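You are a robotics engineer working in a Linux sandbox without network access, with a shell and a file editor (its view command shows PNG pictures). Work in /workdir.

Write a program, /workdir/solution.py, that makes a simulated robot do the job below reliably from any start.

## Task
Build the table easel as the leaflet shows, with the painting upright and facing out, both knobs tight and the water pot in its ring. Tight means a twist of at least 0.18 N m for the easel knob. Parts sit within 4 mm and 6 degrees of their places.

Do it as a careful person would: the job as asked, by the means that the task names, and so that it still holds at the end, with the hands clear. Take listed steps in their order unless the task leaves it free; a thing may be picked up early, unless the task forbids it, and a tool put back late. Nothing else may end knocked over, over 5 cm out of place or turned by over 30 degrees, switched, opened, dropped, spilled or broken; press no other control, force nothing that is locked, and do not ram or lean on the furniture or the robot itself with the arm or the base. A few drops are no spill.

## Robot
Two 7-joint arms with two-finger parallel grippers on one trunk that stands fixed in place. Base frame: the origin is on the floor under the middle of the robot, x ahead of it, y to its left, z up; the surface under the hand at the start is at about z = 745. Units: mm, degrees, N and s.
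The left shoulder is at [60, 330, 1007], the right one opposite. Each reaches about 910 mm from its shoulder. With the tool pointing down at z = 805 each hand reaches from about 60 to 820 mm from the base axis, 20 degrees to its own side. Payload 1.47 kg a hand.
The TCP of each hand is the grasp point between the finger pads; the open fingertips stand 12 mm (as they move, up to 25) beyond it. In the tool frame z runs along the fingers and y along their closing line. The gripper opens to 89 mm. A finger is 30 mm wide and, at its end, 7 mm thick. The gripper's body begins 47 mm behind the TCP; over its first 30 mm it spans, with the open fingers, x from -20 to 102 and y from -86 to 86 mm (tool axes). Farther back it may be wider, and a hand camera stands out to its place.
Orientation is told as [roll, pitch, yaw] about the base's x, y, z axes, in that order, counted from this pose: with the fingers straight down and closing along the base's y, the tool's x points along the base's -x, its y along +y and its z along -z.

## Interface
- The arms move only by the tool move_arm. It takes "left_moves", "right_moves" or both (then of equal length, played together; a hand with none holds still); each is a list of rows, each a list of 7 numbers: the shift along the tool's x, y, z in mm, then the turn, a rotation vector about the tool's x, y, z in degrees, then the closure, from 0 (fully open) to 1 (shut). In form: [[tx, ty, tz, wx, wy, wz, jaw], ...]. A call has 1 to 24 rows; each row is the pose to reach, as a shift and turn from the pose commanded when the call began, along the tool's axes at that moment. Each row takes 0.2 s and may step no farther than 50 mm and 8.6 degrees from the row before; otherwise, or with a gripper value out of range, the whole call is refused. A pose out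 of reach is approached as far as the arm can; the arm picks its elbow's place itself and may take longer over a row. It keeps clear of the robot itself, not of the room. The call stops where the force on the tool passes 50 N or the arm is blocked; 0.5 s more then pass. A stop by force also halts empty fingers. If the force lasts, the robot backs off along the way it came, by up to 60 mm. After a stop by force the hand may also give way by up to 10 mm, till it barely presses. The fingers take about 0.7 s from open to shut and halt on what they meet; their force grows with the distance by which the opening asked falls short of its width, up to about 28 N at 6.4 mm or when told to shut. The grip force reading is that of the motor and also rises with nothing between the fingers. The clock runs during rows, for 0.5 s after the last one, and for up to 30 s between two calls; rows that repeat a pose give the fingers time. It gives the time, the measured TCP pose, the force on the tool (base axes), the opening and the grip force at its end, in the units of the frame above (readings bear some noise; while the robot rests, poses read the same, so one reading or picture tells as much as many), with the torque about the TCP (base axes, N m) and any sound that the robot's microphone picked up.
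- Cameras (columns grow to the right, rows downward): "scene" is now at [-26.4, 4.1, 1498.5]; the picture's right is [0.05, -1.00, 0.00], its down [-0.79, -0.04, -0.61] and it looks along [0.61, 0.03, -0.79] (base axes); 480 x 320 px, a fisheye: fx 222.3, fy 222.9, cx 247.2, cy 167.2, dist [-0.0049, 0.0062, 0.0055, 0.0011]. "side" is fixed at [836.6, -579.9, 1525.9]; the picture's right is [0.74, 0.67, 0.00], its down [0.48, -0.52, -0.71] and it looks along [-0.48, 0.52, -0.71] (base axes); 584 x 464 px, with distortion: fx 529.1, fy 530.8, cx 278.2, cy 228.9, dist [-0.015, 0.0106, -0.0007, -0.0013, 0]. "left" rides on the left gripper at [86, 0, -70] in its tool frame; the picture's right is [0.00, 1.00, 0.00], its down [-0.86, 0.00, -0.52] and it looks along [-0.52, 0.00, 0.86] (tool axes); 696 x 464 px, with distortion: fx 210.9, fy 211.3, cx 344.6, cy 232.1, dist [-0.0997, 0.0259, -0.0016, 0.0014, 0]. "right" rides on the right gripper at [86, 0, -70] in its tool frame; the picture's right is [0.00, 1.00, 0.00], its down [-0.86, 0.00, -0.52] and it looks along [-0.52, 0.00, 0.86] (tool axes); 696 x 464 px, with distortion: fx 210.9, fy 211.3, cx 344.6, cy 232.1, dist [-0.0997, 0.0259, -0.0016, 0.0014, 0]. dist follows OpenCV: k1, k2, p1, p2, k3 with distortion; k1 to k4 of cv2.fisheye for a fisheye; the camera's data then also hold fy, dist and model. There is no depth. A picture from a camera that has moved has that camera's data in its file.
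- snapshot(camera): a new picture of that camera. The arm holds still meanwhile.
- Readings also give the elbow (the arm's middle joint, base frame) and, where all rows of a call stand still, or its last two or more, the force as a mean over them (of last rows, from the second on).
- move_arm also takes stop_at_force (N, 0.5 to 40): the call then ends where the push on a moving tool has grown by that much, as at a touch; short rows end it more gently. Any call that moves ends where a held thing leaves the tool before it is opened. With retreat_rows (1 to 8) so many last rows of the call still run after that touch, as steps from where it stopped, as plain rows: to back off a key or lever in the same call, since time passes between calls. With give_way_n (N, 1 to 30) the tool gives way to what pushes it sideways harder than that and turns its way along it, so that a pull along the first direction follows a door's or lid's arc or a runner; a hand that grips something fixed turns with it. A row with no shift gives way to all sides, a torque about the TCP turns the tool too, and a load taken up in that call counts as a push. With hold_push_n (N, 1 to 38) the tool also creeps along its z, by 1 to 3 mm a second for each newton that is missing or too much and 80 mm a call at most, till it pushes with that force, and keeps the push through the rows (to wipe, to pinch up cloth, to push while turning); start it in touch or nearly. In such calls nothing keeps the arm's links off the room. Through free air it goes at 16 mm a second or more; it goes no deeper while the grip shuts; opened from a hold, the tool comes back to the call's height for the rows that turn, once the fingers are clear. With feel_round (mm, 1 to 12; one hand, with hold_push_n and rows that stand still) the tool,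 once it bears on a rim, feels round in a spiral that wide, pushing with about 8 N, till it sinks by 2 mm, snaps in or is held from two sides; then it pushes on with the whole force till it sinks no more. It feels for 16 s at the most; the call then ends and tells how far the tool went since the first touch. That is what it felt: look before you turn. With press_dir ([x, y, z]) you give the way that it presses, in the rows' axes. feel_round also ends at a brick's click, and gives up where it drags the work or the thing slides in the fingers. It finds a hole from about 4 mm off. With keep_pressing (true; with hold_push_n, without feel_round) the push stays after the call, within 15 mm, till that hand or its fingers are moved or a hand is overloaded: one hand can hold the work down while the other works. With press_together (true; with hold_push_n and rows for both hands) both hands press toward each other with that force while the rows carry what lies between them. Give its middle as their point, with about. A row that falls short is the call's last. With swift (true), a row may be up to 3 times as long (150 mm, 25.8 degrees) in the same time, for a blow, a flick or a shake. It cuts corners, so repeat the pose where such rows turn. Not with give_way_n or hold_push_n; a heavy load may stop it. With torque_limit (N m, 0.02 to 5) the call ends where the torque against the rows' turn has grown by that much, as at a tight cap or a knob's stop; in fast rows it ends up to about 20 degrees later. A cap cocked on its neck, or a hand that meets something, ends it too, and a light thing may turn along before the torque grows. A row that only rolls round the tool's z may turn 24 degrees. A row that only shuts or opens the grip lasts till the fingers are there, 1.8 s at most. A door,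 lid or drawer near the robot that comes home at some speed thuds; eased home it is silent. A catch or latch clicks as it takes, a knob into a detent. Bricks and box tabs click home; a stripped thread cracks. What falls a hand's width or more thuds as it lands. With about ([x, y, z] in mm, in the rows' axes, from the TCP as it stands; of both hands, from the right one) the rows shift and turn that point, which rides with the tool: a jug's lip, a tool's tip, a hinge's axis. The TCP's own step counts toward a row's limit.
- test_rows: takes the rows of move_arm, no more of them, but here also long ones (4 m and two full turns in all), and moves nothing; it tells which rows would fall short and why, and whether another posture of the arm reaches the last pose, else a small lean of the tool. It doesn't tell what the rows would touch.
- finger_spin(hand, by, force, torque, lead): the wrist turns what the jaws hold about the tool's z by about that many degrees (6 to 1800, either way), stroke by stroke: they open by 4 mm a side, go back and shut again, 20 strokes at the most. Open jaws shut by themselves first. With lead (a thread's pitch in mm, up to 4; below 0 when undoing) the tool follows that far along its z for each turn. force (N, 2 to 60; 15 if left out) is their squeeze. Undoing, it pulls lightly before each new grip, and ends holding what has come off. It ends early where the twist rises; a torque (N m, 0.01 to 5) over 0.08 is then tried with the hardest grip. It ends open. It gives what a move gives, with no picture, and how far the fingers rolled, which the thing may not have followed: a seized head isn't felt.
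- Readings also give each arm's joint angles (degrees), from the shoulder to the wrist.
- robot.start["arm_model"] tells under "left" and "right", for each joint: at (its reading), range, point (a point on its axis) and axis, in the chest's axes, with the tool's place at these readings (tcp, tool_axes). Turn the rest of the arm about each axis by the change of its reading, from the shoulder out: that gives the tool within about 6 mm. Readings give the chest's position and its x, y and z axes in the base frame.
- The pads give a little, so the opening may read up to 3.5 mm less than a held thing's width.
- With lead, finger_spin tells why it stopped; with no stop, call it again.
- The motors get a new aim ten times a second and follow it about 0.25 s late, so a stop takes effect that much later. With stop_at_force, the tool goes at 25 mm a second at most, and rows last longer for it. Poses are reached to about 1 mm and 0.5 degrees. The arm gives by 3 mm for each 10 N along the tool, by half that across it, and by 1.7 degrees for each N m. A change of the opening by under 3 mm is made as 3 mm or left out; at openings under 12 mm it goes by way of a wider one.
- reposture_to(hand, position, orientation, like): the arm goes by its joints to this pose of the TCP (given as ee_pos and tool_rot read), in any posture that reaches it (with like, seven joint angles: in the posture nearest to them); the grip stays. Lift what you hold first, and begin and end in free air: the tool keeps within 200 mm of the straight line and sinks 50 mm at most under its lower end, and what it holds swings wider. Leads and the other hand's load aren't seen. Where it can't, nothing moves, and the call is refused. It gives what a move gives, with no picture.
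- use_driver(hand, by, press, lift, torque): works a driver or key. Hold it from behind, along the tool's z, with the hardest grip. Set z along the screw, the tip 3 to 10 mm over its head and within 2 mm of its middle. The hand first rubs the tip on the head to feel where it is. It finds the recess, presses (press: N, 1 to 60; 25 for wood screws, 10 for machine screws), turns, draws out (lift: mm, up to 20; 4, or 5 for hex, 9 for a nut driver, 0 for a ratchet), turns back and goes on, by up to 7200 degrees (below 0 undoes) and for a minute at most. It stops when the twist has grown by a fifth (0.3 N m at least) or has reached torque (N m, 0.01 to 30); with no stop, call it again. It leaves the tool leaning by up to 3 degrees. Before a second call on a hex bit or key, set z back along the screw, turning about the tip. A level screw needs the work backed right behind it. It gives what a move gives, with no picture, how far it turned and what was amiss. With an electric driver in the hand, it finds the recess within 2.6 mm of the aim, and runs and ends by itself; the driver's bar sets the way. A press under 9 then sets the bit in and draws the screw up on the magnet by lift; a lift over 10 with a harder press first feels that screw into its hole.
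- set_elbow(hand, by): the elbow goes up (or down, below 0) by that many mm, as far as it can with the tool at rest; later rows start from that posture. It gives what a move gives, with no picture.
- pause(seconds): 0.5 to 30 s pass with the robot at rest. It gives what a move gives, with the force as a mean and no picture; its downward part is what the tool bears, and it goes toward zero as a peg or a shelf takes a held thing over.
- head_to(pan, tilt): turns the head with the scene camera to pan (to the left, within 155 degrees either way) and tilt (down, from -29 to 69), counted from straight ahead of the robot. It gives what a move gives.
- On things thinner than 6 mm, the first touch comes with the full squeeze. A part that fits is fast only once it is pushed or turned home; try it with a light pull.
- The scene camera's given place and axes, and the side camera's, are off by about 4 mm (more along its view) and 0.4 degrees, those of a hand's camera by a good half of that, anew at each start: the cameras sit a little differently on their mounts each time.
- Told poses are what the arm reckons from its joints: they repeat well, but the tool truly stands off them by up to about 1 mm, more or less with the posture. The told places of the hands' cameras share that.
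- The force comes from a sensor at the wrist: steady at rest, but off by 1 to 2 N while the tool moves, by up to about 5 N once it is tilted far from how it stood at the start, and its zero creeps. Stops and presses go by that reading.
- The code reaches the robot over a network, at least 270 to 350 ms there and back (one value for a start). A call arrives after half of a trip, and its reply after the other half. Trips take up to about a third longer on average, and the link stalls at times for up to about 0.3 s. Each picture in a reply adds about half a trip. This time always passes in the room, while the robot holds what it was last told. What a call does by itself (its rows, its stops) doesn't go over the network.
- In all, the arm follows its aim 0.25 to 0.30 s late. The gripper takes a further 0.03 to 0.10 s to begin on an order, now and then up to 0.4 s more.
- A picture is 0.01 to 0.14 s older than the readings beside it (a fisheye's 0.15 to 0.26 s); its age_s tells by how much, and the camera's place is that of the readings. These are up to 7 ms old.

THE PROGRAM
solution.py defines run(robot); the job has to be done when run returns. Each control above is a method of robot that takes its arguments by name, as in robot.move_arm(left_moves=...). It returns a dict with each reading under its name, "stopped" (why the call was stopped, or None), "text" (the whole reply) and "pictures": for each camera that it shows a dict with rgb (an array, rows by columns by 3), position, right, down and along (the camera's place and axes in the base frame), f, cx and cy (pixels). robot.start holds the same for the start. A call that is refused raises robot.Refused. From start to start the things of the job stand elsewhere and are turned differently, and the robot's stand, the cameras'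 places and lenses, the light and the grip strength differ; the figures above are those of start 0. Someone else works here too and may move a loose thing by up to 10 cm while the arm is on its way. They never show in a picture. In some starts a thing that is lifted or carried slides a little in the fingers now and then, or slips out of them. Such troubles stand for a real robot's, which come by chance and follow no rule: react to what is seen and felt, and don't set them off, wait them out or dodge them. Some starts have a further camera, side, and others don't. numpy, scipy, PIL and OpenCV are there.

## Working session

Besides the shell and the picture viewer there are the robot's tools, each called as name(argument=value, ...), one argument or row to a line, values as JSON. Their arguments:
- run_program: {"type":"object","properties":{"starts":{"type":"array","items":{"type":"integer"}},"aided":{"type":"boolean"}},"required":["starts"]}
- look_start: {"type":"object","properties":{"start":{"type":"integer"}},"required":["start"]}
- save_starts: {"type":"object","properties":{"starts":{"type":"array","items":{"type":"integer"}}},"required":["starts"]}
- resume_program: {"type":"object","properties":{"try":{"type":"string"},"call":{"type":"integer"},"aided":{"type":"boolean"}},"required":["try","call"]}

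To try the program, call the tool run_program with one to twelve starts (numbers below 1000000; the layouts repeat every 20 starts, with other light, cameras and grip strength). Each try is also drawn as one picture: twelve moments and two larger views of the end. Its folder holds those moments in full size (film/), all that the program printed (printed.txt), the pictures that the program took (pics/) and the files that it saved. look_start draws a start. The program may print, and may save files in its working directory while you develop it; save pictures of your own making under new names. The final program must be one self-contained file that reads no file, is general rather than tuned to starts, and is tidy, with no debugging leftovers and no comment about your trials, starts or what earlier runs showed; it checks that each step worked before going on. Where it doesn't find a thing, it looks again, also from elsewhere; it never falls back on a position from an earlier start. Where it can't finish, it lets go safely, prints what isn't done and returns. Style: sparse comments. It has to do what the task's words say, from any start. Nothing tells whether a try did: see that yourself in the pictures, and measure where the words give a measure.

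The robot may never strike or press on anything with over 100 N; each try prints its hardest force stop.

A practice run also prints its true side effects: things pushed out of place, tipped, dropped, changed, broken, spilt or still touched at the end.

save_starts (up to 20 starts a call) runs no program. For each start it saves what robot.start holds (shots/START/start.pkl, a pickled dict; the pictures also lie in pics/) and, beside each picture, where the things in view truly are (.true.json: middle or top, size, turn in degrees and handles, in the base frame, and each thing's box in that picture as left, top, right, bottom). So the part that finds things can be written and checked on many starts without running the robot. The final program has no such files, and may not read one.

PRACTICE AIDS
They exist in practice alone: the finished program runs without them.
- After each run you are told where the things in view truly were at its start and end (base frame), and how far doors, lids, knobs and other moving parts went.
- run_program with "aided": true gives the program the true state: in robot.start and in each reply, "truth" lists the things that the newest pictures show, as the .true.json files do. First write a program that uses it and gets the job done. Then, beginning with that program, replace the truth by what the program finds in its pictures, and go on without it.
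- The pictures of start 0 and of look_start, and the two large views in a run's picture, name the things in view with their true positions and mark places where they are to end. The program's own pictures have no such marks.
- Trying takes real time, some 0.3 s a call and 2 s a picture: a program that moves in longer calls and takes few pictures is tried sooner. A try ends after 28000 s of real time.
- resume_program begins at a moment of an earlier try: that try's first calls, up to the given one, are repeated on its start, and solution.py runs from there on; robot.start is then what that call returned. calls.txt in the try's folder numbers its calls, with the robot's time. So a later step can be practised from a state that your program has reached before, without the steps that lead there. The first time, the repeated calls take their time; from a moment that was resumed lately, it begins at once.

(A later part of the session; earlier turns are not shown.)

```bash
cd /workdir && sed -n 330,560p runs/047_start376/calls.txt | cut -c1-150; ls dev/src; cat dev/trace.py
```

```text
330 651.0 s move_arm
331 652.3 s move_arm
332 655.1 s move_arm
333 656.2 s move_arm
334 658.0 s move_arm
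335 661.5 s move_arm
336 662.8 s move_arm
337 665.4 s move_arm
338 666.5 s move_arm
339 668.0 s move_arm
340 671.1 s move_arm
341 672.3 s move_arm
342 675.0 s move_arm
343 676.1 s move_arm
344 677.6 s move_arm
345 680.7 s move_arm
346 682.0 s move_arm
347 684.6 s move_arm
348 685.7 s move_arm
349 687.2 s move_arm
350 689.8 s move_arm
351 691.1 s move_arm
352 693.8 s move_arm
353 694.9 s move_arm
354 696.6 s move_arm
355 700.4 s move_arm
356 702.1 s move_arm
357 703.7 s move_arm
358 705.5 s move_arm
359 707.1 s move_arm
360 708.4 s move_arm
361 709.9 s move_arm
362 710.2 s snapshot
363 712.1 s move_arm
364 712.4 s snapshot
365 721.2 s move_arm
366 721.5 s snapshot
367 723.4 s move_arm
368 723.7 s snapshot
369 744.7 s move_arm
370 746.8 s move_arm
371 747.1 s snapshot
372 748.7 s move_arm
373 751.8 s move_arm
374 753.2 s move_arm
375 753.5 s snapshot
376 755.4 s move_arm
377 755.8 s snapshot
378 761.7 s move_arm
379 765.8 s move_arm
380 766.1 s snapshot
381 768.1 s move_arm
382 768.5 s snapshot
383 770.1 s move_arm
384 770.4 s snapshot
385 772.3 s move_arm
386 774.6 s move_arm
387 775.6 s move_arm
388 777.1 s move_arm
389 779.3 s move_arm
390 780.4 s move_arm
391 781.7 s move_arm
392 783.2 s move_arm
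393 784.3 s move_arm
394 785.6 s move_arm
395 787.1 s move_arm
396 788.2 s move_arm
397 789.5 s move_arm
398 791.0 s move_arm
399 792.1 s move_arm
400 793.4 s move_arm
401 795.0 s move_arm
402 796.1 s move_arm
403 797.3 s move_arm
404 799.1 s move_arm
405 800.1 s move_arm
406 801.4 s move_arm
407 802.9 s move_arm
408 804.0 s move_arm
409 805.1 s move_arm
410 806.6 s move_arm
411 806.9 s snapshot
412 809.0 s move_arm
413 809.4 s snapshot
414 810.8 s move_arm
415 811.1 s snapshot
416 812.9 s move_arm
417 815.4 s move_arm
418 816.4 s move_arm
419 817.9 s move_arm
420 820.2 s move_arm
421 821.3 s move_arm
422 822.6 s move_arm
423 824.2 s move_arm
424 825.2 s move_arm
425 826.5 s move_arm
426 828.2 s move_arm
427 829.3 s move_arm
428 830.5 s move_arm
429 832.2 s move_arm
430 833.3 s move_arm
431 834.5 s move_arm
432 836.1 s move_arm
433 837.2 s move_arm
434 838.5 s move_arm
435 840.0 s move_arm
436 841.1 s move_arm
437 842.4 s move_arm
438 844.0 s move_arm
439 845.1 s move_arm
440 846.4 s move_arm
441 850.4 s move_arm
442 850.8 s snapshot
443 854.3 s move_arm
444 858.3 s move_arm
445 859.5 s move_arm
446 861.3 s move_arm
447 866.5 s move_arm
448 871.3 s move_arm
449 871.6 s snapshot
450 873.9 s move_arm
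451 874.2 s snapshot
452 896.3 s move_arm
453 896.7 s snapshot
454 898.6 s move_arm
455 898.9 s snapshot
456 902.8 s move_arm
457 903.1 s snapshot
458 905.8 s move_arm
459 906.1 s snapshot
460 910.4 s move_arm
461 911.6 s set_elbow
462 913.9 s move_arm
463 914.2 s snapshot
464 917.4 s move_arm
465 917.7 s snapshot
466 920.3 s move_arm
467 920.7 s snapshot
468 922.9 s move_arm
469 923.2 s snapshot
470 959.2 s move_arm
471 959.6 s snapshot
472 961.4 s move_arm
473 961.7 s snapshot
474 964.4 s move_arm
475 964.7 s snapshot
476 987.0 s move_arm
477 990.7 s move_arm
478 991.0 s snapshot
479 993.6 s move_arm
480 994.0 s snapshot
481 997.0 s move_arm
482 997.4 s snapshot
483 1000.0 s move_arm
484 1000.3 s snapshot
485 1005.0 s move_arm
486 1006.6 s set_elbow
487 1009.9 s move_arm
488 1010.2 s snapshot
489 1013.3 s move_arm
490 1013.6 s snapshot
491 1016.4 s move_arm
492 1016.7 s snapshot
493 1019.1 s move_arm
494 1019.4 s snapshot
495 1044.4 s move_arm
496 1044.8 s snapshot
497 1046.8 s move_arm
498 1047.1 s snapshot
499 1049.1 s move_arm
500 1049.5 s snapshot
501 1069.5 s move_arm
502 1069.8 s snapshot
503 1071.3 s move_arm
504 1074.6 s move_arm
505 1075.8 s move_arm
506 1076.2 s snapshot
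507 1078.1 s move_arm
508 1078.4 s snapshot
509 1084.5 s move_arm
510 1084.8 s snapshot
511 1087.4 s move_arm
512 1087.8 s snapshot
513 1089.3 s move_arm
514 1089.6 s snapshot
515 1091.4 s move_arm
516 1093.7 s move_arm
517 1094.9 s move_arm
518 1096.4 s move_arm
519 1098.8 s move_arm
520 1099.8 s move_arm
521 1101.1 s move_arm
522 1103.0 s move_arm
523 1104.1 s move_arm
524 1105.3 s move_arm
525 1107.0 s move_arm
526 1108.1 s move_arm
527 1109.4 s move_arm
528 1111.2 s move_arm
529 1112.3 s move_arm
530 1113.5 s move_arm
531 1115.2 s move_arm
532 1116.2 s move_arm
533 1117.5 s move_arm
534 1119.1 s move_arm
535 1120.2 s move_arm
536 1121.5 s move_arm
537 1123.2 s move_arm
538 1124.3 s move_arm
539 1125.6 s move_arm
540 1127.7 s move_arm
541 1128.0 s snapshot
542 1129.9 s move_arm
543 1130.2 s snapshot
544 1132.4 s move_arm
545 1132.7 s snapshot
546 1134.6 s move_arm
547 1137.1 s move_arm
548 1139.0 s move_arm
549 1140.6 s move_arm
550 1142.9 s move_arm
551 1144.0 s move_arm
552 1145.3 s move_arm
553 1147.0 s move_arm
554 1148.2 s move_arm
555 1149.5 s move_arm
556 1151.1 s move_arm
557 1152.2 s move_arm
558 1153.4 s move_arm
559 1155.2 s move_arm
560 1156.2 s move_arm
a_geometry.py
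b_shapes.py
c_views.py
d_parts.py
e_search.py
f_arm.py
g_bench.py
h_handling.py
i_steps.py


# ======== dev harness
import pickle, time, os, traceback, builtins
np.set_printoptions(suppress=True, linewidth=220, precision=1)
_T0 = time.time(); _LOG = None; _N = [0, 0.0]
def L(*a):
    global _LOG
    if _LOG is None: _LOG = open(globals().get('LOGFILE', 'log.txt'), 'w')
    builtins.print(f'[{_N[0]} {_N[1]:.0f}s]', *a, file=_LOG, flush=True)
def print(*a):
    L('!!', *a); builtins.print(_N[0], str(a[0]).replace('Held up: ', '')[:110])
def P(T): return '%s y%.1f t%.1f' % (T[:3, 3], yaw_of(T), tilt_of(T))
def D(a, b):
    d = inverse(a) @ b; return '%s%s' % (d[:3, 3], turn_vector(d))
NAMES = {'base': 'base', 'upright': 'upright', 'riser': 'block', 'ledge': 'ledge', 'painting': 'painting', 'clamp bar': 'bar', 'head rail': 'rail', 'knob': 'knob', 'water pot': 'pot', 'board': 'board'}
_TRUTH = []
def TR(t):
    c = [u for u in _TRUTH if u['name'].endswith(NAMES[t.kind.name])]
    if not c: return ''
    u = min(c, key=lambda u: length(t.middle - u['centre']))
    return 'TRUE d%s y%s t%s' % (t.middle - u['centre'], u['yaw'], u['tilt'])
def TH(t): return '%s %s y%.1f t%.1f m%.2f %s' % (t.kind.name, t.middle, yaw_of(t.pose), tilt_of(t.pose), t.merit, TR(t))
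class Spy:
    def __init__(s, robot):
        s.r, s.start, s.Refused = robot, robot.start, robot.Refused
        s.f = open(globals().get('TAPE', 'tape.pkl'), 'wb'); s.keep('start', {}, robot.start)
    def keep(s, name, kw, r):
        q = dict(r); q['pictures'] = {k: {**p, 'rgb': cv2.imencode('.png', p['rgb'])[1]} for k, p in (r.get('pictures') or {}).items() if k in HANDS}
        pickle.dump((name, kw, q), s.f); s.f.flush()
    def __getattr__(s, name):
        def call(**kw):
            _N[0] += 1
            if _N[1] > globals().get('MAXT', 1500) or time.time() - _T0 > globals().get('MAXR', 3000): builtins.print('GUARD'); raise KeyboardInterrupt
            r = getattr(s.r, name)(**kw); _N[1] = r.get('t', _N[1]); s.keep(name, kw, r)
            if r.get('truth') and name == 'snapshot': _TRUTH[:] = r['truth']
            if name not in ('snapshot', 'test_rows'):
                h = kw.get('hand') or ('left' if 'left_moves' in kw else 'right'); rows = kw.get(h + '_moves', ())
                st = r['stopped'] or ''
                L('  ', h[0], name[:4], len(rows), {k[:6]: v for k, v in kw.items() if 'moves' not in k} or '', np.array(r[h + '_ee_pos']), np.array(r[h + '_tool_rot']), 'F', np.array(r[h + '_wrist_force']), 'Mz', r[h + '_moment'][2], 'w', r[h + '_width'], 'J', np.array(r[h + '_joint angles'][4:]).astype(int), 'TOUCH' if 'as much as was asked' in st else st[:200])
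            return r
        return call
def spy(cls, name, before=None, after=None):
    f = getattr(cls, name)
    def g(*a, **k):
        b = before(*a, **k) if before else None
        try: r = f(*a, **k)
        except Mishap:
            if name == 'locate': after(None, b, *a, **k)
            raise
        if after: after(r, b, *a, **k)
        return r
    setattr(cls, name, g)
def _look(v, b, arm, view, hand):
    L('HELD', 'SLID ' + D(b, arm.hold) if b is not arm.hold else '', '%.2f/%.2f' % (agreement(arm.load.kind, view.pose @ arm.sighting, [view], hand)[0], arm.clearness), TR(arm.load))
spy(Arm, 'follow_load', lambda arm, *a: arm.hold, _look)
spy(Bench, 'take_stock', None, lambda r, b, s, chart, kinds, **k: [L('STOCK', TH(t)) for kind in kinds for t in s.loose(kind)])
def _acc(s, part, step):
    e = inverse(s.base.pose @ step.seat) @ part.pose; L('ACCEPT?', apply(e, part.kind.middle) - part.kind.middle, 't%.1f' % tilt_of(e), 'merits %.2f %.2f' % _PM[0], TR(part))
_PM = [(0, 0)]
def polish(t, *a, _f=polish):
    r = _f(t, *a); _PM[0] = (t.merit, r.merit); return r
spy(Builder, 'accept', _acc)
spy(Bench, 'calibrate', None, lambda r, b, s, arm: L('CALIB', arm.hand, D(np.eye(4), arm.mount[0]), TH(s.base)))
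spy(Bench, 'locate', lambda s, arm, t, *a: t.middle, lambda r, b, s, arm, t, *a: L('LOCATE', t.middle - b, TH(t)))
spy(Bench, 'check_base', lambda s, *a: s.base.pose, lambda r, b, s, views: L('BASE', r, D(b, s.base.pose), '%.2f %d' % agreement(BASE, s.base.pose, views, outlines(s.standing(s.base))), TR(s.base)))
spy(Bench, 'check_studs', None, lambda r, b, s, views: L('STUDS', *[apply(u.seat, [0, 0, 237.5])[:2] for u in s.built_in(UPRIGHT)], *['%.2f %d' % agreement(STUD, u.pose, views, outlines(s.standing(u))) for u in s.built_in(UPRIGHT)]))
spy(Handler, 'plan', None, lambda r, b, s, t, step: L('PLAN %.1f' % r[0], r[1].hand, 'g%.1f' % r[2].cost, lean_and_yaw(t.pose @ r[3] @ r[2].pose), r[4]))
KINDS = {k: v for k, v in globals().items() if isinstance(v, Kind)}
class _Pk(pickle.Pickler):
    def persistent_id(s, o):
        if isinstance(o, Spy): return 'robot'
        if isinstance(o, Kind): return ([k for k, v in KINDS.items() if v is o] + ['BASE'])[0]
        if isinstance(o, View): return 'none'
        if isinstance(o, type) and o in (Arm, Thing, Obstacle, Step): return o.__name__
_STEP = [0]
def _do(s, step):
    L('=== STEP', _STEP[0], step.kind.name, step.seat[:3, 3], 'cpu %.0f' % time.process_time())
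    with open(f'state{_STEP[0]}.pkl', 'wb') as f: _Pk(f).dump((s.__dict__, _N[0]))
    _STEP[0] += 1
    if _STEP[0] > globals().get('STOP', 99): raise KeyboardInterrupt
def persist(action, *a, _f=persist):
    if a:
        s, step = action.__self__, a[0]
        if any(distance(p.seat, step.seat) < 8 for p in s.built_in(step.kind)): return
        _do(s, step)
    elif 'RESUME' in globals(): return
    _f(action, *a)
    if a: L('DONE', *[TH(t) for t in s.built_in(step.kind)])
_RNG = []; _DROPPED = set()
def _drive(s, arm, goal, _f=Bench.drive):
    if not _RNG: _RNG.append(np.random.default_rng(int(abs(arm.robot.start['left_ee_pos'][0]) * 10) + globals().get('SEED', 0)))
    if arm.load and id(arm.load) not in _DROPPED and 'DROP' in globals():
        _DROPPED.add(id(arm.load))
        if _RNG[0].random() < DROP.get(arm.load.kind, 0):
            poses = s.route(arm, goal); arm.play(poses[:max(1, int(len(poses) * _RNG[0].uniform(0.15, 1)))])
            L('DROP', arm.load.kind.name, apply(arm.pose @ arm.hold, arm.load.kind.middle))
            jaw = 1 - (arm.read('width') + 5) / OPEN
            arm.call(arm.robot.move_arm, **{arm.hand + '_moves': [[0, 0, 0, 0, 0, 0, jaw]] * 4}); arm.play([arm.aim])
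    return _f(s, arm, goal)
Bench.drive = _drive
def restore(robot, f):
    class U(pickle.Unpickler):
        def persistent_load(s, k): return robot if k == 'robot' else None if k == 'none' else globals()[k]
    b = Builder.__new__(Builder); d, _N[0] = U(open(f, 'rb')).load(); b.__dict__.update(d); return b
_run = run
def run(robot):
    robot = Spy(robot); cv2.setNumThreads(1)
    try:
        if 'RESUME' in globals():
            b = restore(robot, f'/workdir/runs/{RESUME[0]}/state{RESUME[1]}.pkl'); _STEP[0] = RESUME[1]
            for a in b.arms:
                a.reply = robot.start
                if distance(a.aim, a.pose) > 3: a.aim = a.pose
            if 'FIX' in globals(): FIX(b)
            Builder.__init__ = lambda s, robot: s.__dict__.update(b.__dict__)
        _run(robot)
    except KeyboardInterrupt: pass
    except Exception as e:
        L(traceback.format_exc()); builtins.print('EXC', repr(e)[:150])
    L('END cpu %.0f' % time.process_time(), __import__('resource').getrusage(0).ru_maxrss // 1000, 'MB'); builtins.print('steps', _STEP[0])
spy(Builder, 'draw_home', lambda s, arm, k, st: apply(inverse(s.base.pose @ st.seat), k.middle) - k.kind.middle, lambda r, b, *a: L('PLUMB', r, b, TR(a[2])))
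_MOVED = set()
def _deliver(s, arm, step, _f=Builder.deliver):
    k = _STEP[0] - 1
    if 'MOVE' in globals() and k not in _MOVED:
        _MOVED.add(k); g = np.random.default_rng(int(abs(arm.robot.start['left_ee_pos'][0]) * 10) * 20 + k)
        if g.random() < MOVE.get(k, 0):
            a, d = g.uniform(0, 7), g.uniform(15, 45 if step.over_studs else 22)
            s.move_base(shift(d * np.cos(a), d * np.sin(a)) @ s.base.pose @ turn(EZ, g.uniform(-12, 12))); print('SHIFTED step %d by %.0f' % (k, d))
    return _f(s, arm, step)
Builder.deliver = _deliver
spy(Bench, 'trace_base', None, lambda r, b, s, views: L('TRACED', TH(s.base)))
_BIASED = set()
def _groove(s, arm, home, _f=Builder.stand_in_groove):
    if 'BIAS' in globals() and 'groove' not in _BIASED:
        _BIASED.add('groove'); g = np.random.default_rng(int(abs(arm.robot.start['left_ee_pos'][0]) * 10))
        x = g.choice([-1, 1]) * g.uniform(1.8, 6); home = home @ shift(x); print('BIAS painting %.1f' % x)
    return _f(s, arm, home)
Builder.stand_in_groove = _groove
def levelled(t, *a, _f=levelled):
    r = _f(t, *a); import sys
    if 'BIAS' in globals() and sys._getframe(1).f_code.co_name == 'fetch' and t.kind in (LEDGE, PAINTING, CLAMP, RAIL) and t.kind not in _BIASED:
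        _BIASED.add(t.kind); g = np.random.default_rng(int(abs(t.middle[0]) * 100))
        if g.random() < BIAS:
            x = g.choice([-1, 1]) * g.uniform(10, 35); print('BIAS %s %.0f' % (t.kind.name, x)); return Thing(t.kind, r.pose @ shift(x), r.merit)
    return r
spy(Arm, 'take', None, lambda r, b, arm, t, *a: L('TAKE', t.kind.name, '%.2f %.2f' % (r, arm.clearness), TR(t)))
```

```bash
cd /workdir && ls runs/047_start376/pics | grep png | tr '\n' ' '; echo; cat runs/047_start376/pics/*_right.json | head -c 900; echo; cat /tmp/m.py; sed -n 290,484p solution.py
```

```text
000_left.png 000_right.png 000_scene.png 000_side.png 010_left.png 012_left.png 015_left.png 017_left.png 022_right.png 025_right.png 027_right.png 030_right.png 033_right.png 036_right.png 038_right.png 041_right.png 043_right.png 047_left.png 050_left.png 053_left.png 056_left.png 058_left.png 061_left.png 063_left.png 066_left.png 070_left.png 073_left.png 075_left.png 077_left.png 089_left.png 091_left.png 094_left.png 096_left.png 098_left.png 103_left.png 105_left.png 107_left.png 109_left.png 121_left.png 123_left.png 126_left.png 128_left.png 130_left.png 135_left.png 137_left.png 139_left.png 141_left.png 144_left.png 150_left.png 152_left.png 155_left.png 157_left.png 159_left.png 163_left.png 166_left.png 168_left.png 170_left.png 172_left.png 179_left.png 181_left.png 183_left.png 185_left.png 187_left.png 192_left.png 194_left.png 196_left.png 198_left.png 200_left.png 207_left.png 209_left.png 213_right.png 215_right.png 217_right.png 221_right.png 224_right.png 226_right.png 228_right.png 238_right.png 240_right.png 243_right.png 245_right.png 247_right.png 252_right.png 254_right.png 256_right.png 258_right.png 260_right.png 268_right.png 270_right.png 273_left.png 275_left.png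 277_left.png 282_left.png 284_left.png 286_left.png 288_left.png 290_left.png 296_left.png 298_left.png 302_right.png 304_right.png 306_right.png 310_right.png 312_right.png 314_right.png 317_right.png 319_right.png 405_right.png 407_right.png 409_right.png 412_right.png 415_right.png 419_right.png 421_right.png 425_right.png 427_right.png 429_right.png 457_right.png 459_right.png 461_right.png 489_right.png 496_left.png 498_left.png 501_left.png 503_left.png 505_left.png 507_left.png 511_right.png 513_right.png 515_right.png 517_right.png 520_right.png 522_right.png 524_right.png 527_left.png 529_left.png 531_left.png 533_left.png 538_right.png 540_right.png 542_right.png 544_right.png 546_right.png 548_right.png 550_right.png 553_right.png 557_right.png 559_right.png 561_right.png 563_right.png 565_right.png 593_right.png 595_right.png 597_right.png 624_right.png 632_left.png 634_left.png 636_left.png 640_left.png 642_left.png 644_left.png 646_left.png 648_left.png 676_left.png 678_left.png 680_left.png 708_left.png 714_left.png 716_left.png 718_left.png 720_left.png 722_left.png 724_left.png 727_right.png 729_right.png 731_right.png 733_right.png 736_right.png 738_right.png 740_right.png 742_right.png 746_right.png 748_right.png 750_right.png 752_right.png 754_right.png 782_right.png 784_right.png 786_right.png 813_right.png 820_left.png 822_left.png 825_left.png 829_left.png 831_left.png 833_left.png 835_left.png 837_left.png 864_left.png 866_left.png 868_left.png 896_left.png 
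{"position": [252.7, -196.4, 1181.4], "right": [-0.0011, 1.0, 0.001], "down": [0.856, 0.0004, 0.517], "along": [0.517, 0.0014, -0.856], "f": 210.9, "cx": 344.6, "cy": 232.1, "fy": 211.3, "dist": [-0.0997, 0.0259, -0.0016, 0.0014, 0], "model": "radial", "age_s": 0.114}{"position": [385.7, -339.1, 1113.9], "right": [0.0026, -1.0, -0.0023], "down": [-0.8542, -0.0034, 0.52], "along": [-0.52, 0.0006, -0.8542], "f": 210.9, "cx": 344.6, "cy": 232.1, "fy": 211.3, "dist": [-0.0997, 0.0259, -0.0016, 0.0014, 0], "model": "radial", "age_s": 0.122}{"position": [685.3, -350.5, 1113.4], "right": [-0.0052, -1.0, -0.0017], "down": [-0.8559, 0.0036, 0.5172], "along": [-0.5172, 0.0041, -0.8559], "f": 210.9, "cx": 344.6, "cy": 232.1, "fy": 211.3, "dist": [-0.0997, 0.0259, -0.0016, 0.0014, 0], "model": "radial", "age_s": 0.112}{"position": [625.5, -130.1, 1113.4], "right": [-0.005, -1.0, -0.0015], "down": [-
import sys,cv2,numpy as np
d=sys.argv[1]; names=sys.argv[2:]
ims=[]
for n in names:
    im=cv2.imread(f'{d}/pics/{n}.png'); cv2.putText(im,n,(5,20),0,0.7,(0,255,255),2); ims.append(im)
while len(ims)%2: ims.append(ims[0]*0)
cv2.imwrite('/tmp/m.png',np.vstack([np.hstack(ims[i:i+2]) for i in range(0,len(ims),2)]))
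OAK, WALNUT, PALE, GREY, WHITE, BLUE, YELLOW, GREEN, STEEL = range(9)


def ramp(values, start, end):
    return np.clip((values - start) / (end - start), 0, 1)


class View:
    """A hand camera's picture. mount is a list that holds the camera's present correction."""

    def __init__(self, picture, mount):
        self.mount, self.rgb = mount, picture["rgb"]
        self.told = placed(np.eye(4), picture["position"])
        axes = np.column_stack([picture[name] for name in ("right", "down", "along")])
        self.told[:3, :3] = Rotation.from_matrix(axes).as_matrix()
        self.focal = np.array([picture["f"], picture.get("fy", picture["f"])])
        self.centre = np.array([picture["cx"], picture["cy"]])
        self.dist = np.array(picture.get("dist", np.zeros(5)), float)
        self.image = cv2.GaussianBlur(64 * self.rgb.astype(np.uint16), (0, 0), 0.6)
        self.blockers = []

    @property
    def pose(self):
        return self.told @ self.mount[0]

    @property
    def eye(self):
        return self.pose[:3, 3]

    def project(self, points):
        local = apply(inverse(self.pose), points)
        depth = np.maximum(local[..., 2], 1e-3)
        x, y = local[..., 0] / depth, local[..., 1] / depth
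        k1, k2, p1, p2, k3 = self.dist
        r2 = np.minimum(x * x + y * y, 25)
        scale = 1 + r2 * (k1 + r2 * (k2 + r2 * k3))
        bent = [x * scale + 2 * p1 * x * y + p2 * (r2 + 2 * x * x), y * scale + p1 * (r2 + 2 * y * y) + 2 * p2 * x * y]
        return np.clip(self.centre + self.focal * np.stack(bent, -1), -9000, 9000)

    def rays(self, pixels):
        bent = (np.reshape(pixels, (-1, 1, 2)) - self.centre) / self.focal
        straight = cv2.undistortPointsIter(bent, np.eye(3), self.dist, None, None, (cv2.TERM_CRITERIA_COUNT, 20, 0))
        return unit(np.c_[straight[:, 0], np.ones(len(bent))]) @ self.pose[:3, :3].T

    def sample(self, pixels):
        grid = np.asarray(pixels, np.float32).reshape(len(pixels), -1, 2)
        values = cv2.remap(self.image, grid, None, cv2.INTER_CUBIC, borderMode=cv2.BORDER_REPLICATE)
        return values.reshape(*pixels.shape[:-1], 3) / np.float32(64)

    def shows(self, points, others=()):
        pixels = self.project(points)
        shown = ((pixels > 4) & (pixels < np.array(self.rgb.shape[1::-1]) - 5)).all(-1)
        for shape, pose, margin in self.blockers + [(shape, pose, 1.0) for shape, pose in others]:
            back = inverse(pose)
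            shown[shown] = ~shape.hides(apply(back, points[shown]), apply(back, self.eye), margin)
        return shown

    def tones(self):
        """The logarithm of the colours, counted from the table's grey."""
        pixels = self.image[:len(self.image) // 2:4, ::4].reshape(-1, 3) / 64
        brightness, saturation = pixels.mean(1), np.ptp(pixels, axis=1) / (pixels.max(1) + 1)
        bright = brightness >= 0.5 * np.percentile(brightness, 90)
        saturation[pixels.max(1) > 250] += 0.2
        grey = np.median(pixels[bright & (saturation <= np.percentile(saturation[bright], 30))], axis=0)
        return np.log((self.image / np.float32(64) + 3) / np.float32(grey + 3)).astype(np.float16)

    def colours(self):
        """How well each pixel matches each of the colours from OAK to STEEL, from 0 to 255."""
        red, green, blue = cv2.split(self.tones.astype(np.float32))
        light, warm, sunny = (red + green + blue) / 3, red - green, green - blue
        plain = ramp(np.abs(warm), 0.12, 0.06) * ramp(np.abs(sunny), 0.14, 0.07)
        return cv2.merge([cv2.convertScaleAbs(match, alpha=255) for match in (
            ramp(warm, 0.1, 0.2) * ramp(sunny, 0.12, 0.22) * ramp(sunny, 0.65, 0.5),
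            ramp(warm, 0.06, 0.14) * ramp(light, -0.05, -0.3) * ramp(warm - sunny, -0.06, 0.03),
            ramp(sunny, 0.04, 0.12) * ramp(light, -0.25, 0) * ramp(warm, 0.22, 0.16) * ramp(sunny, 0.5, 0.35),
            plain * ramp(light, -0.7, -0.4),
            plain * ramp(light, 0, 0.2),
            ramp(blue - red, 0.05, 0.25),
            ramp(sunny, 0.4, 0.6) * ramp(warm, -0.08, -0.02),
            ramp(warm, 0.03, -0.05) * ramp(sunny, 0.15, 0.3),
            ramp(np.abs(warm), 0.16, 0.08) * ramp(np.abs(sunny), 0.22, 0.1) * ramp(light, 0.1, -0.25))])

    def match(self, colour, points):
        """How well the picture matches the colour at those of the points that it shows."""
        columns, rows = np.round(self.project(points[self.shows(points)])).astype(int).T
        return self.colours[rows, columns, colour] / 255


def step_between(a, b):
    """How much two colours differ, with tint counted strongly, and how bright they are."""
    change, level = b - a, np.maximum(a + b, 0) / 2 + 12
    tint = change - level * (change.sum(-1) / level.sum(-1))[..., None]
    return np.sqrt((change ** 2).mean(-1) + 6 * (tint ** 2).mean(-1)), level.mean(-1) + 20


class Edges:
    """Where a view shows edges near the outline of a shape at a pose."""

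    def __init__(self, view, shape, pose, reach, others=(), keep=None):
        points, tangents = shape.outline(apply(inverse(pose), view.eye))
        shown = view.shows(apply(pose, points), others)
        points, tangents = points[shown], tangents[shown]
        pixels = view.project(apply(pose, points))
        along = view.project(apply(pose, points + tangents)) - pixels
        normals = unit(along)[:, ::-1] * [1, -1]
        stretch = np.maximum(0.6 * shape.spacing * length(along), 1.0)
        pairs = KDTree(pixels).query_pairs(2 * reach + 5, output_type="ndarray")
        i, j = np.r_[pairs, pairs[:, ::-1]].T
        apart = ((pixels[j] - pixels[i]) * normals[i]).sum(1)
        beside = ((np.abs(((pixels[j] - pixels[i]) * unit(along)[i]).sum(1)) < stretch[j])
                  & (np.abs((normals[i] * normals[j]).sum(1)) > 0.8)
                  & (length(np.cross(points[j] - points[i], tangents[i])) > 1.4))
        above, below = room = np.full((2, len(points)), 99.0)
        np.minimum.at(room, ((apart[beside] < 0).astype(int), i[beside]), np.abs(apart[beside]))
        chosen = (np.maximum(above, below) > 2.5) & (True if keep is None else keep(points))
        self.view, self.points, self.normals = view, points[chosen], normals[chosen]
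        self.weights = (np.clip(shape.spacing * length(along) / 3, 0, 1)
                        * np.clip(np.minimum(above, below) / 3.5, 0.4, 1) ** 3)[chosen]
        self.found, self.offsets, self.strength = pixels[chosen], np.zeros(chosen.sum()), np.zeros(chosen.sum())
        if chosen.any():
            self.search(reach, above[chosen], below[chosen])

    def search(self, reach, above, below):
        steps = np.arange(-np.ceil(reach) - 1.5, np.ceil(reach) + 1.6, 0.5)
        sideways = self.normals[:, ::-1] * [1, -1]
        grid = (self.found[:, None, None] + steps[:, None, None] * self.normals[:, None, None]
                + np.array([-1.3, 0, 1.3])[:, None] * sideways[:, None, None])
        colours = self.view.sample(grid)
        profile = colours.mean(2)
        slope, level = step_between(profile[:, :-2], profile[:, 2:])
        slant = np.sqrt(((colours[:, 2:-2, 2] - colours[:, 2:-2, 0]) ** 2).mean(2)) / 2.6
        before, here, after, steps = slope[:, :-2], slope[:, 1:-1], slope[:, 2:], steps[2:-2]
        contrast = np.maximum(here - slant - 0.7, 0) / level[:, 1:-1]
        strength = contrast ** 2 / (contrast ** 2 + 0.04 ** 2) * ((here >= before) & (here > after))
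        own = (steps < np.maximum(0.6 * above, 1.5)[:, None]) & (-steps < np.maximum(0.6 * below, 1.5)[:, None])
        merit = strength * contrast ** 0.3 * np.exp(-(steps / reach) ** 2) * np.where(own, 1, 0.4)
        best = np.arange(len(merit)), merit.argmax(1)
        bend = np.minimum(before[best] - 2 * here[best] + after[best], -1e-6)
        self.offsets = steps[best[1]] + np.clip(0.25 * (before[best] - after[best]) / bend, -0.3, 0.3)
        self.strength = strength[best]
        self.found = self.found + self.offsets[:, None] * self.normals

    def misses(self, pose):
        """How far each found edge lies from its place (pixels), and how that changes with a shift of its point."""
        world = apply(pose, self.points)
        pixels = self.view.project(world)
        gradient = ((self.view.project(world[:, None] + 0.1 * np.eye(3)) - pixels[:, None]) * self.normals[:, None])
        return ((self.found - pixels) * self.normals).sum(1), world, gradient.sum(2) * 10


def leverage(pose, points, gradient):
    """Gradients by a shift of the points, turned into gradients by a twist of the pose."""
    rotation = pose[:3, :3]
    return np.c_[gradient @ rotation, np.cross(points - pose[:3, 3], gradient) @ rotation]


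def slack(mm, degrees):
    return np.r_[np.broadcast_to(mm, 3), np.radians(np.broadcast_to(degrees, 3))]


def fit(shape, pose, views, freedom=slack(20, 20), reaches=(6, 4, 2.5, 1.5), others=(), keep=None):
    """Moves the pose, as far as its freedom lets it, till the outline lies on edges in the views."""
    prior = pose
    for reach in reaches:
        found = [Edges(view, shape, pose, reach, others, keep) for view in views]
        for _ in range(3):
            normal, pull = np.diag(freedom ** -2.0), -untwist(inverse(prior) @ pose) / freedom ** 2
            for edges in found:
                miss, world, gradient = edges.misses(pose)
                rows = leverage(pose, world, gradient)
                weights = edges.weights * edges.strength / (1 + (miss / (0.4 * reach)) ** 2) ** 2
                normal, pull = normal + rows.T @ (weights[:, None] * rows), pull + rows.T @ (weights * miss)
            pose = pose @ twist(np.linalg.solve(normal, pull))
    return pose


def sweep(shape, poses, views, others=(), keep=None):
    """That one of many poses, all near the first, which lays the outline on the clearest edges."""
    poses, scores = np.asarray(poses), np.zeros(len(poses))
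    for edges in (Edges(view, shape, poses[0], 1, others, keep) for view in views):
        if len(edges.points):
            pixels = edges.view.project(edges.points @ poses[:, :3, :3].mT + poses[:, None, :3, 3])
            slope, level = step_between(*(edges.view.sample(pixels + side * edges.normals) for side in (-1, 1)))
            scores += (slope / (slope + 0.15 * level)) @ edges.weights
    return poses[scores.argmax()]


def agreement(shape, pose, views, others=(), keep=None):
    """The share of the outline that the views bear out, and how much of it they show."""
    found = [Edges(view, shape, pose, 2, others, keep) for view in views]
    hits = sum((edges.weights * edges.strength * np.exp(-(edges.offsets / 1.2) ** 2)).sum() for edges in found)
    shown = sum(edges.weights.sum() for edges in found)
    return hits / (shown + 1.5), shown
```

```bash
cd /workdir && python3 /tmp/m.py runs/047_start376 405_right 407_right 425_right 427_right 429_right 461_right
```

```text
(no output)
```

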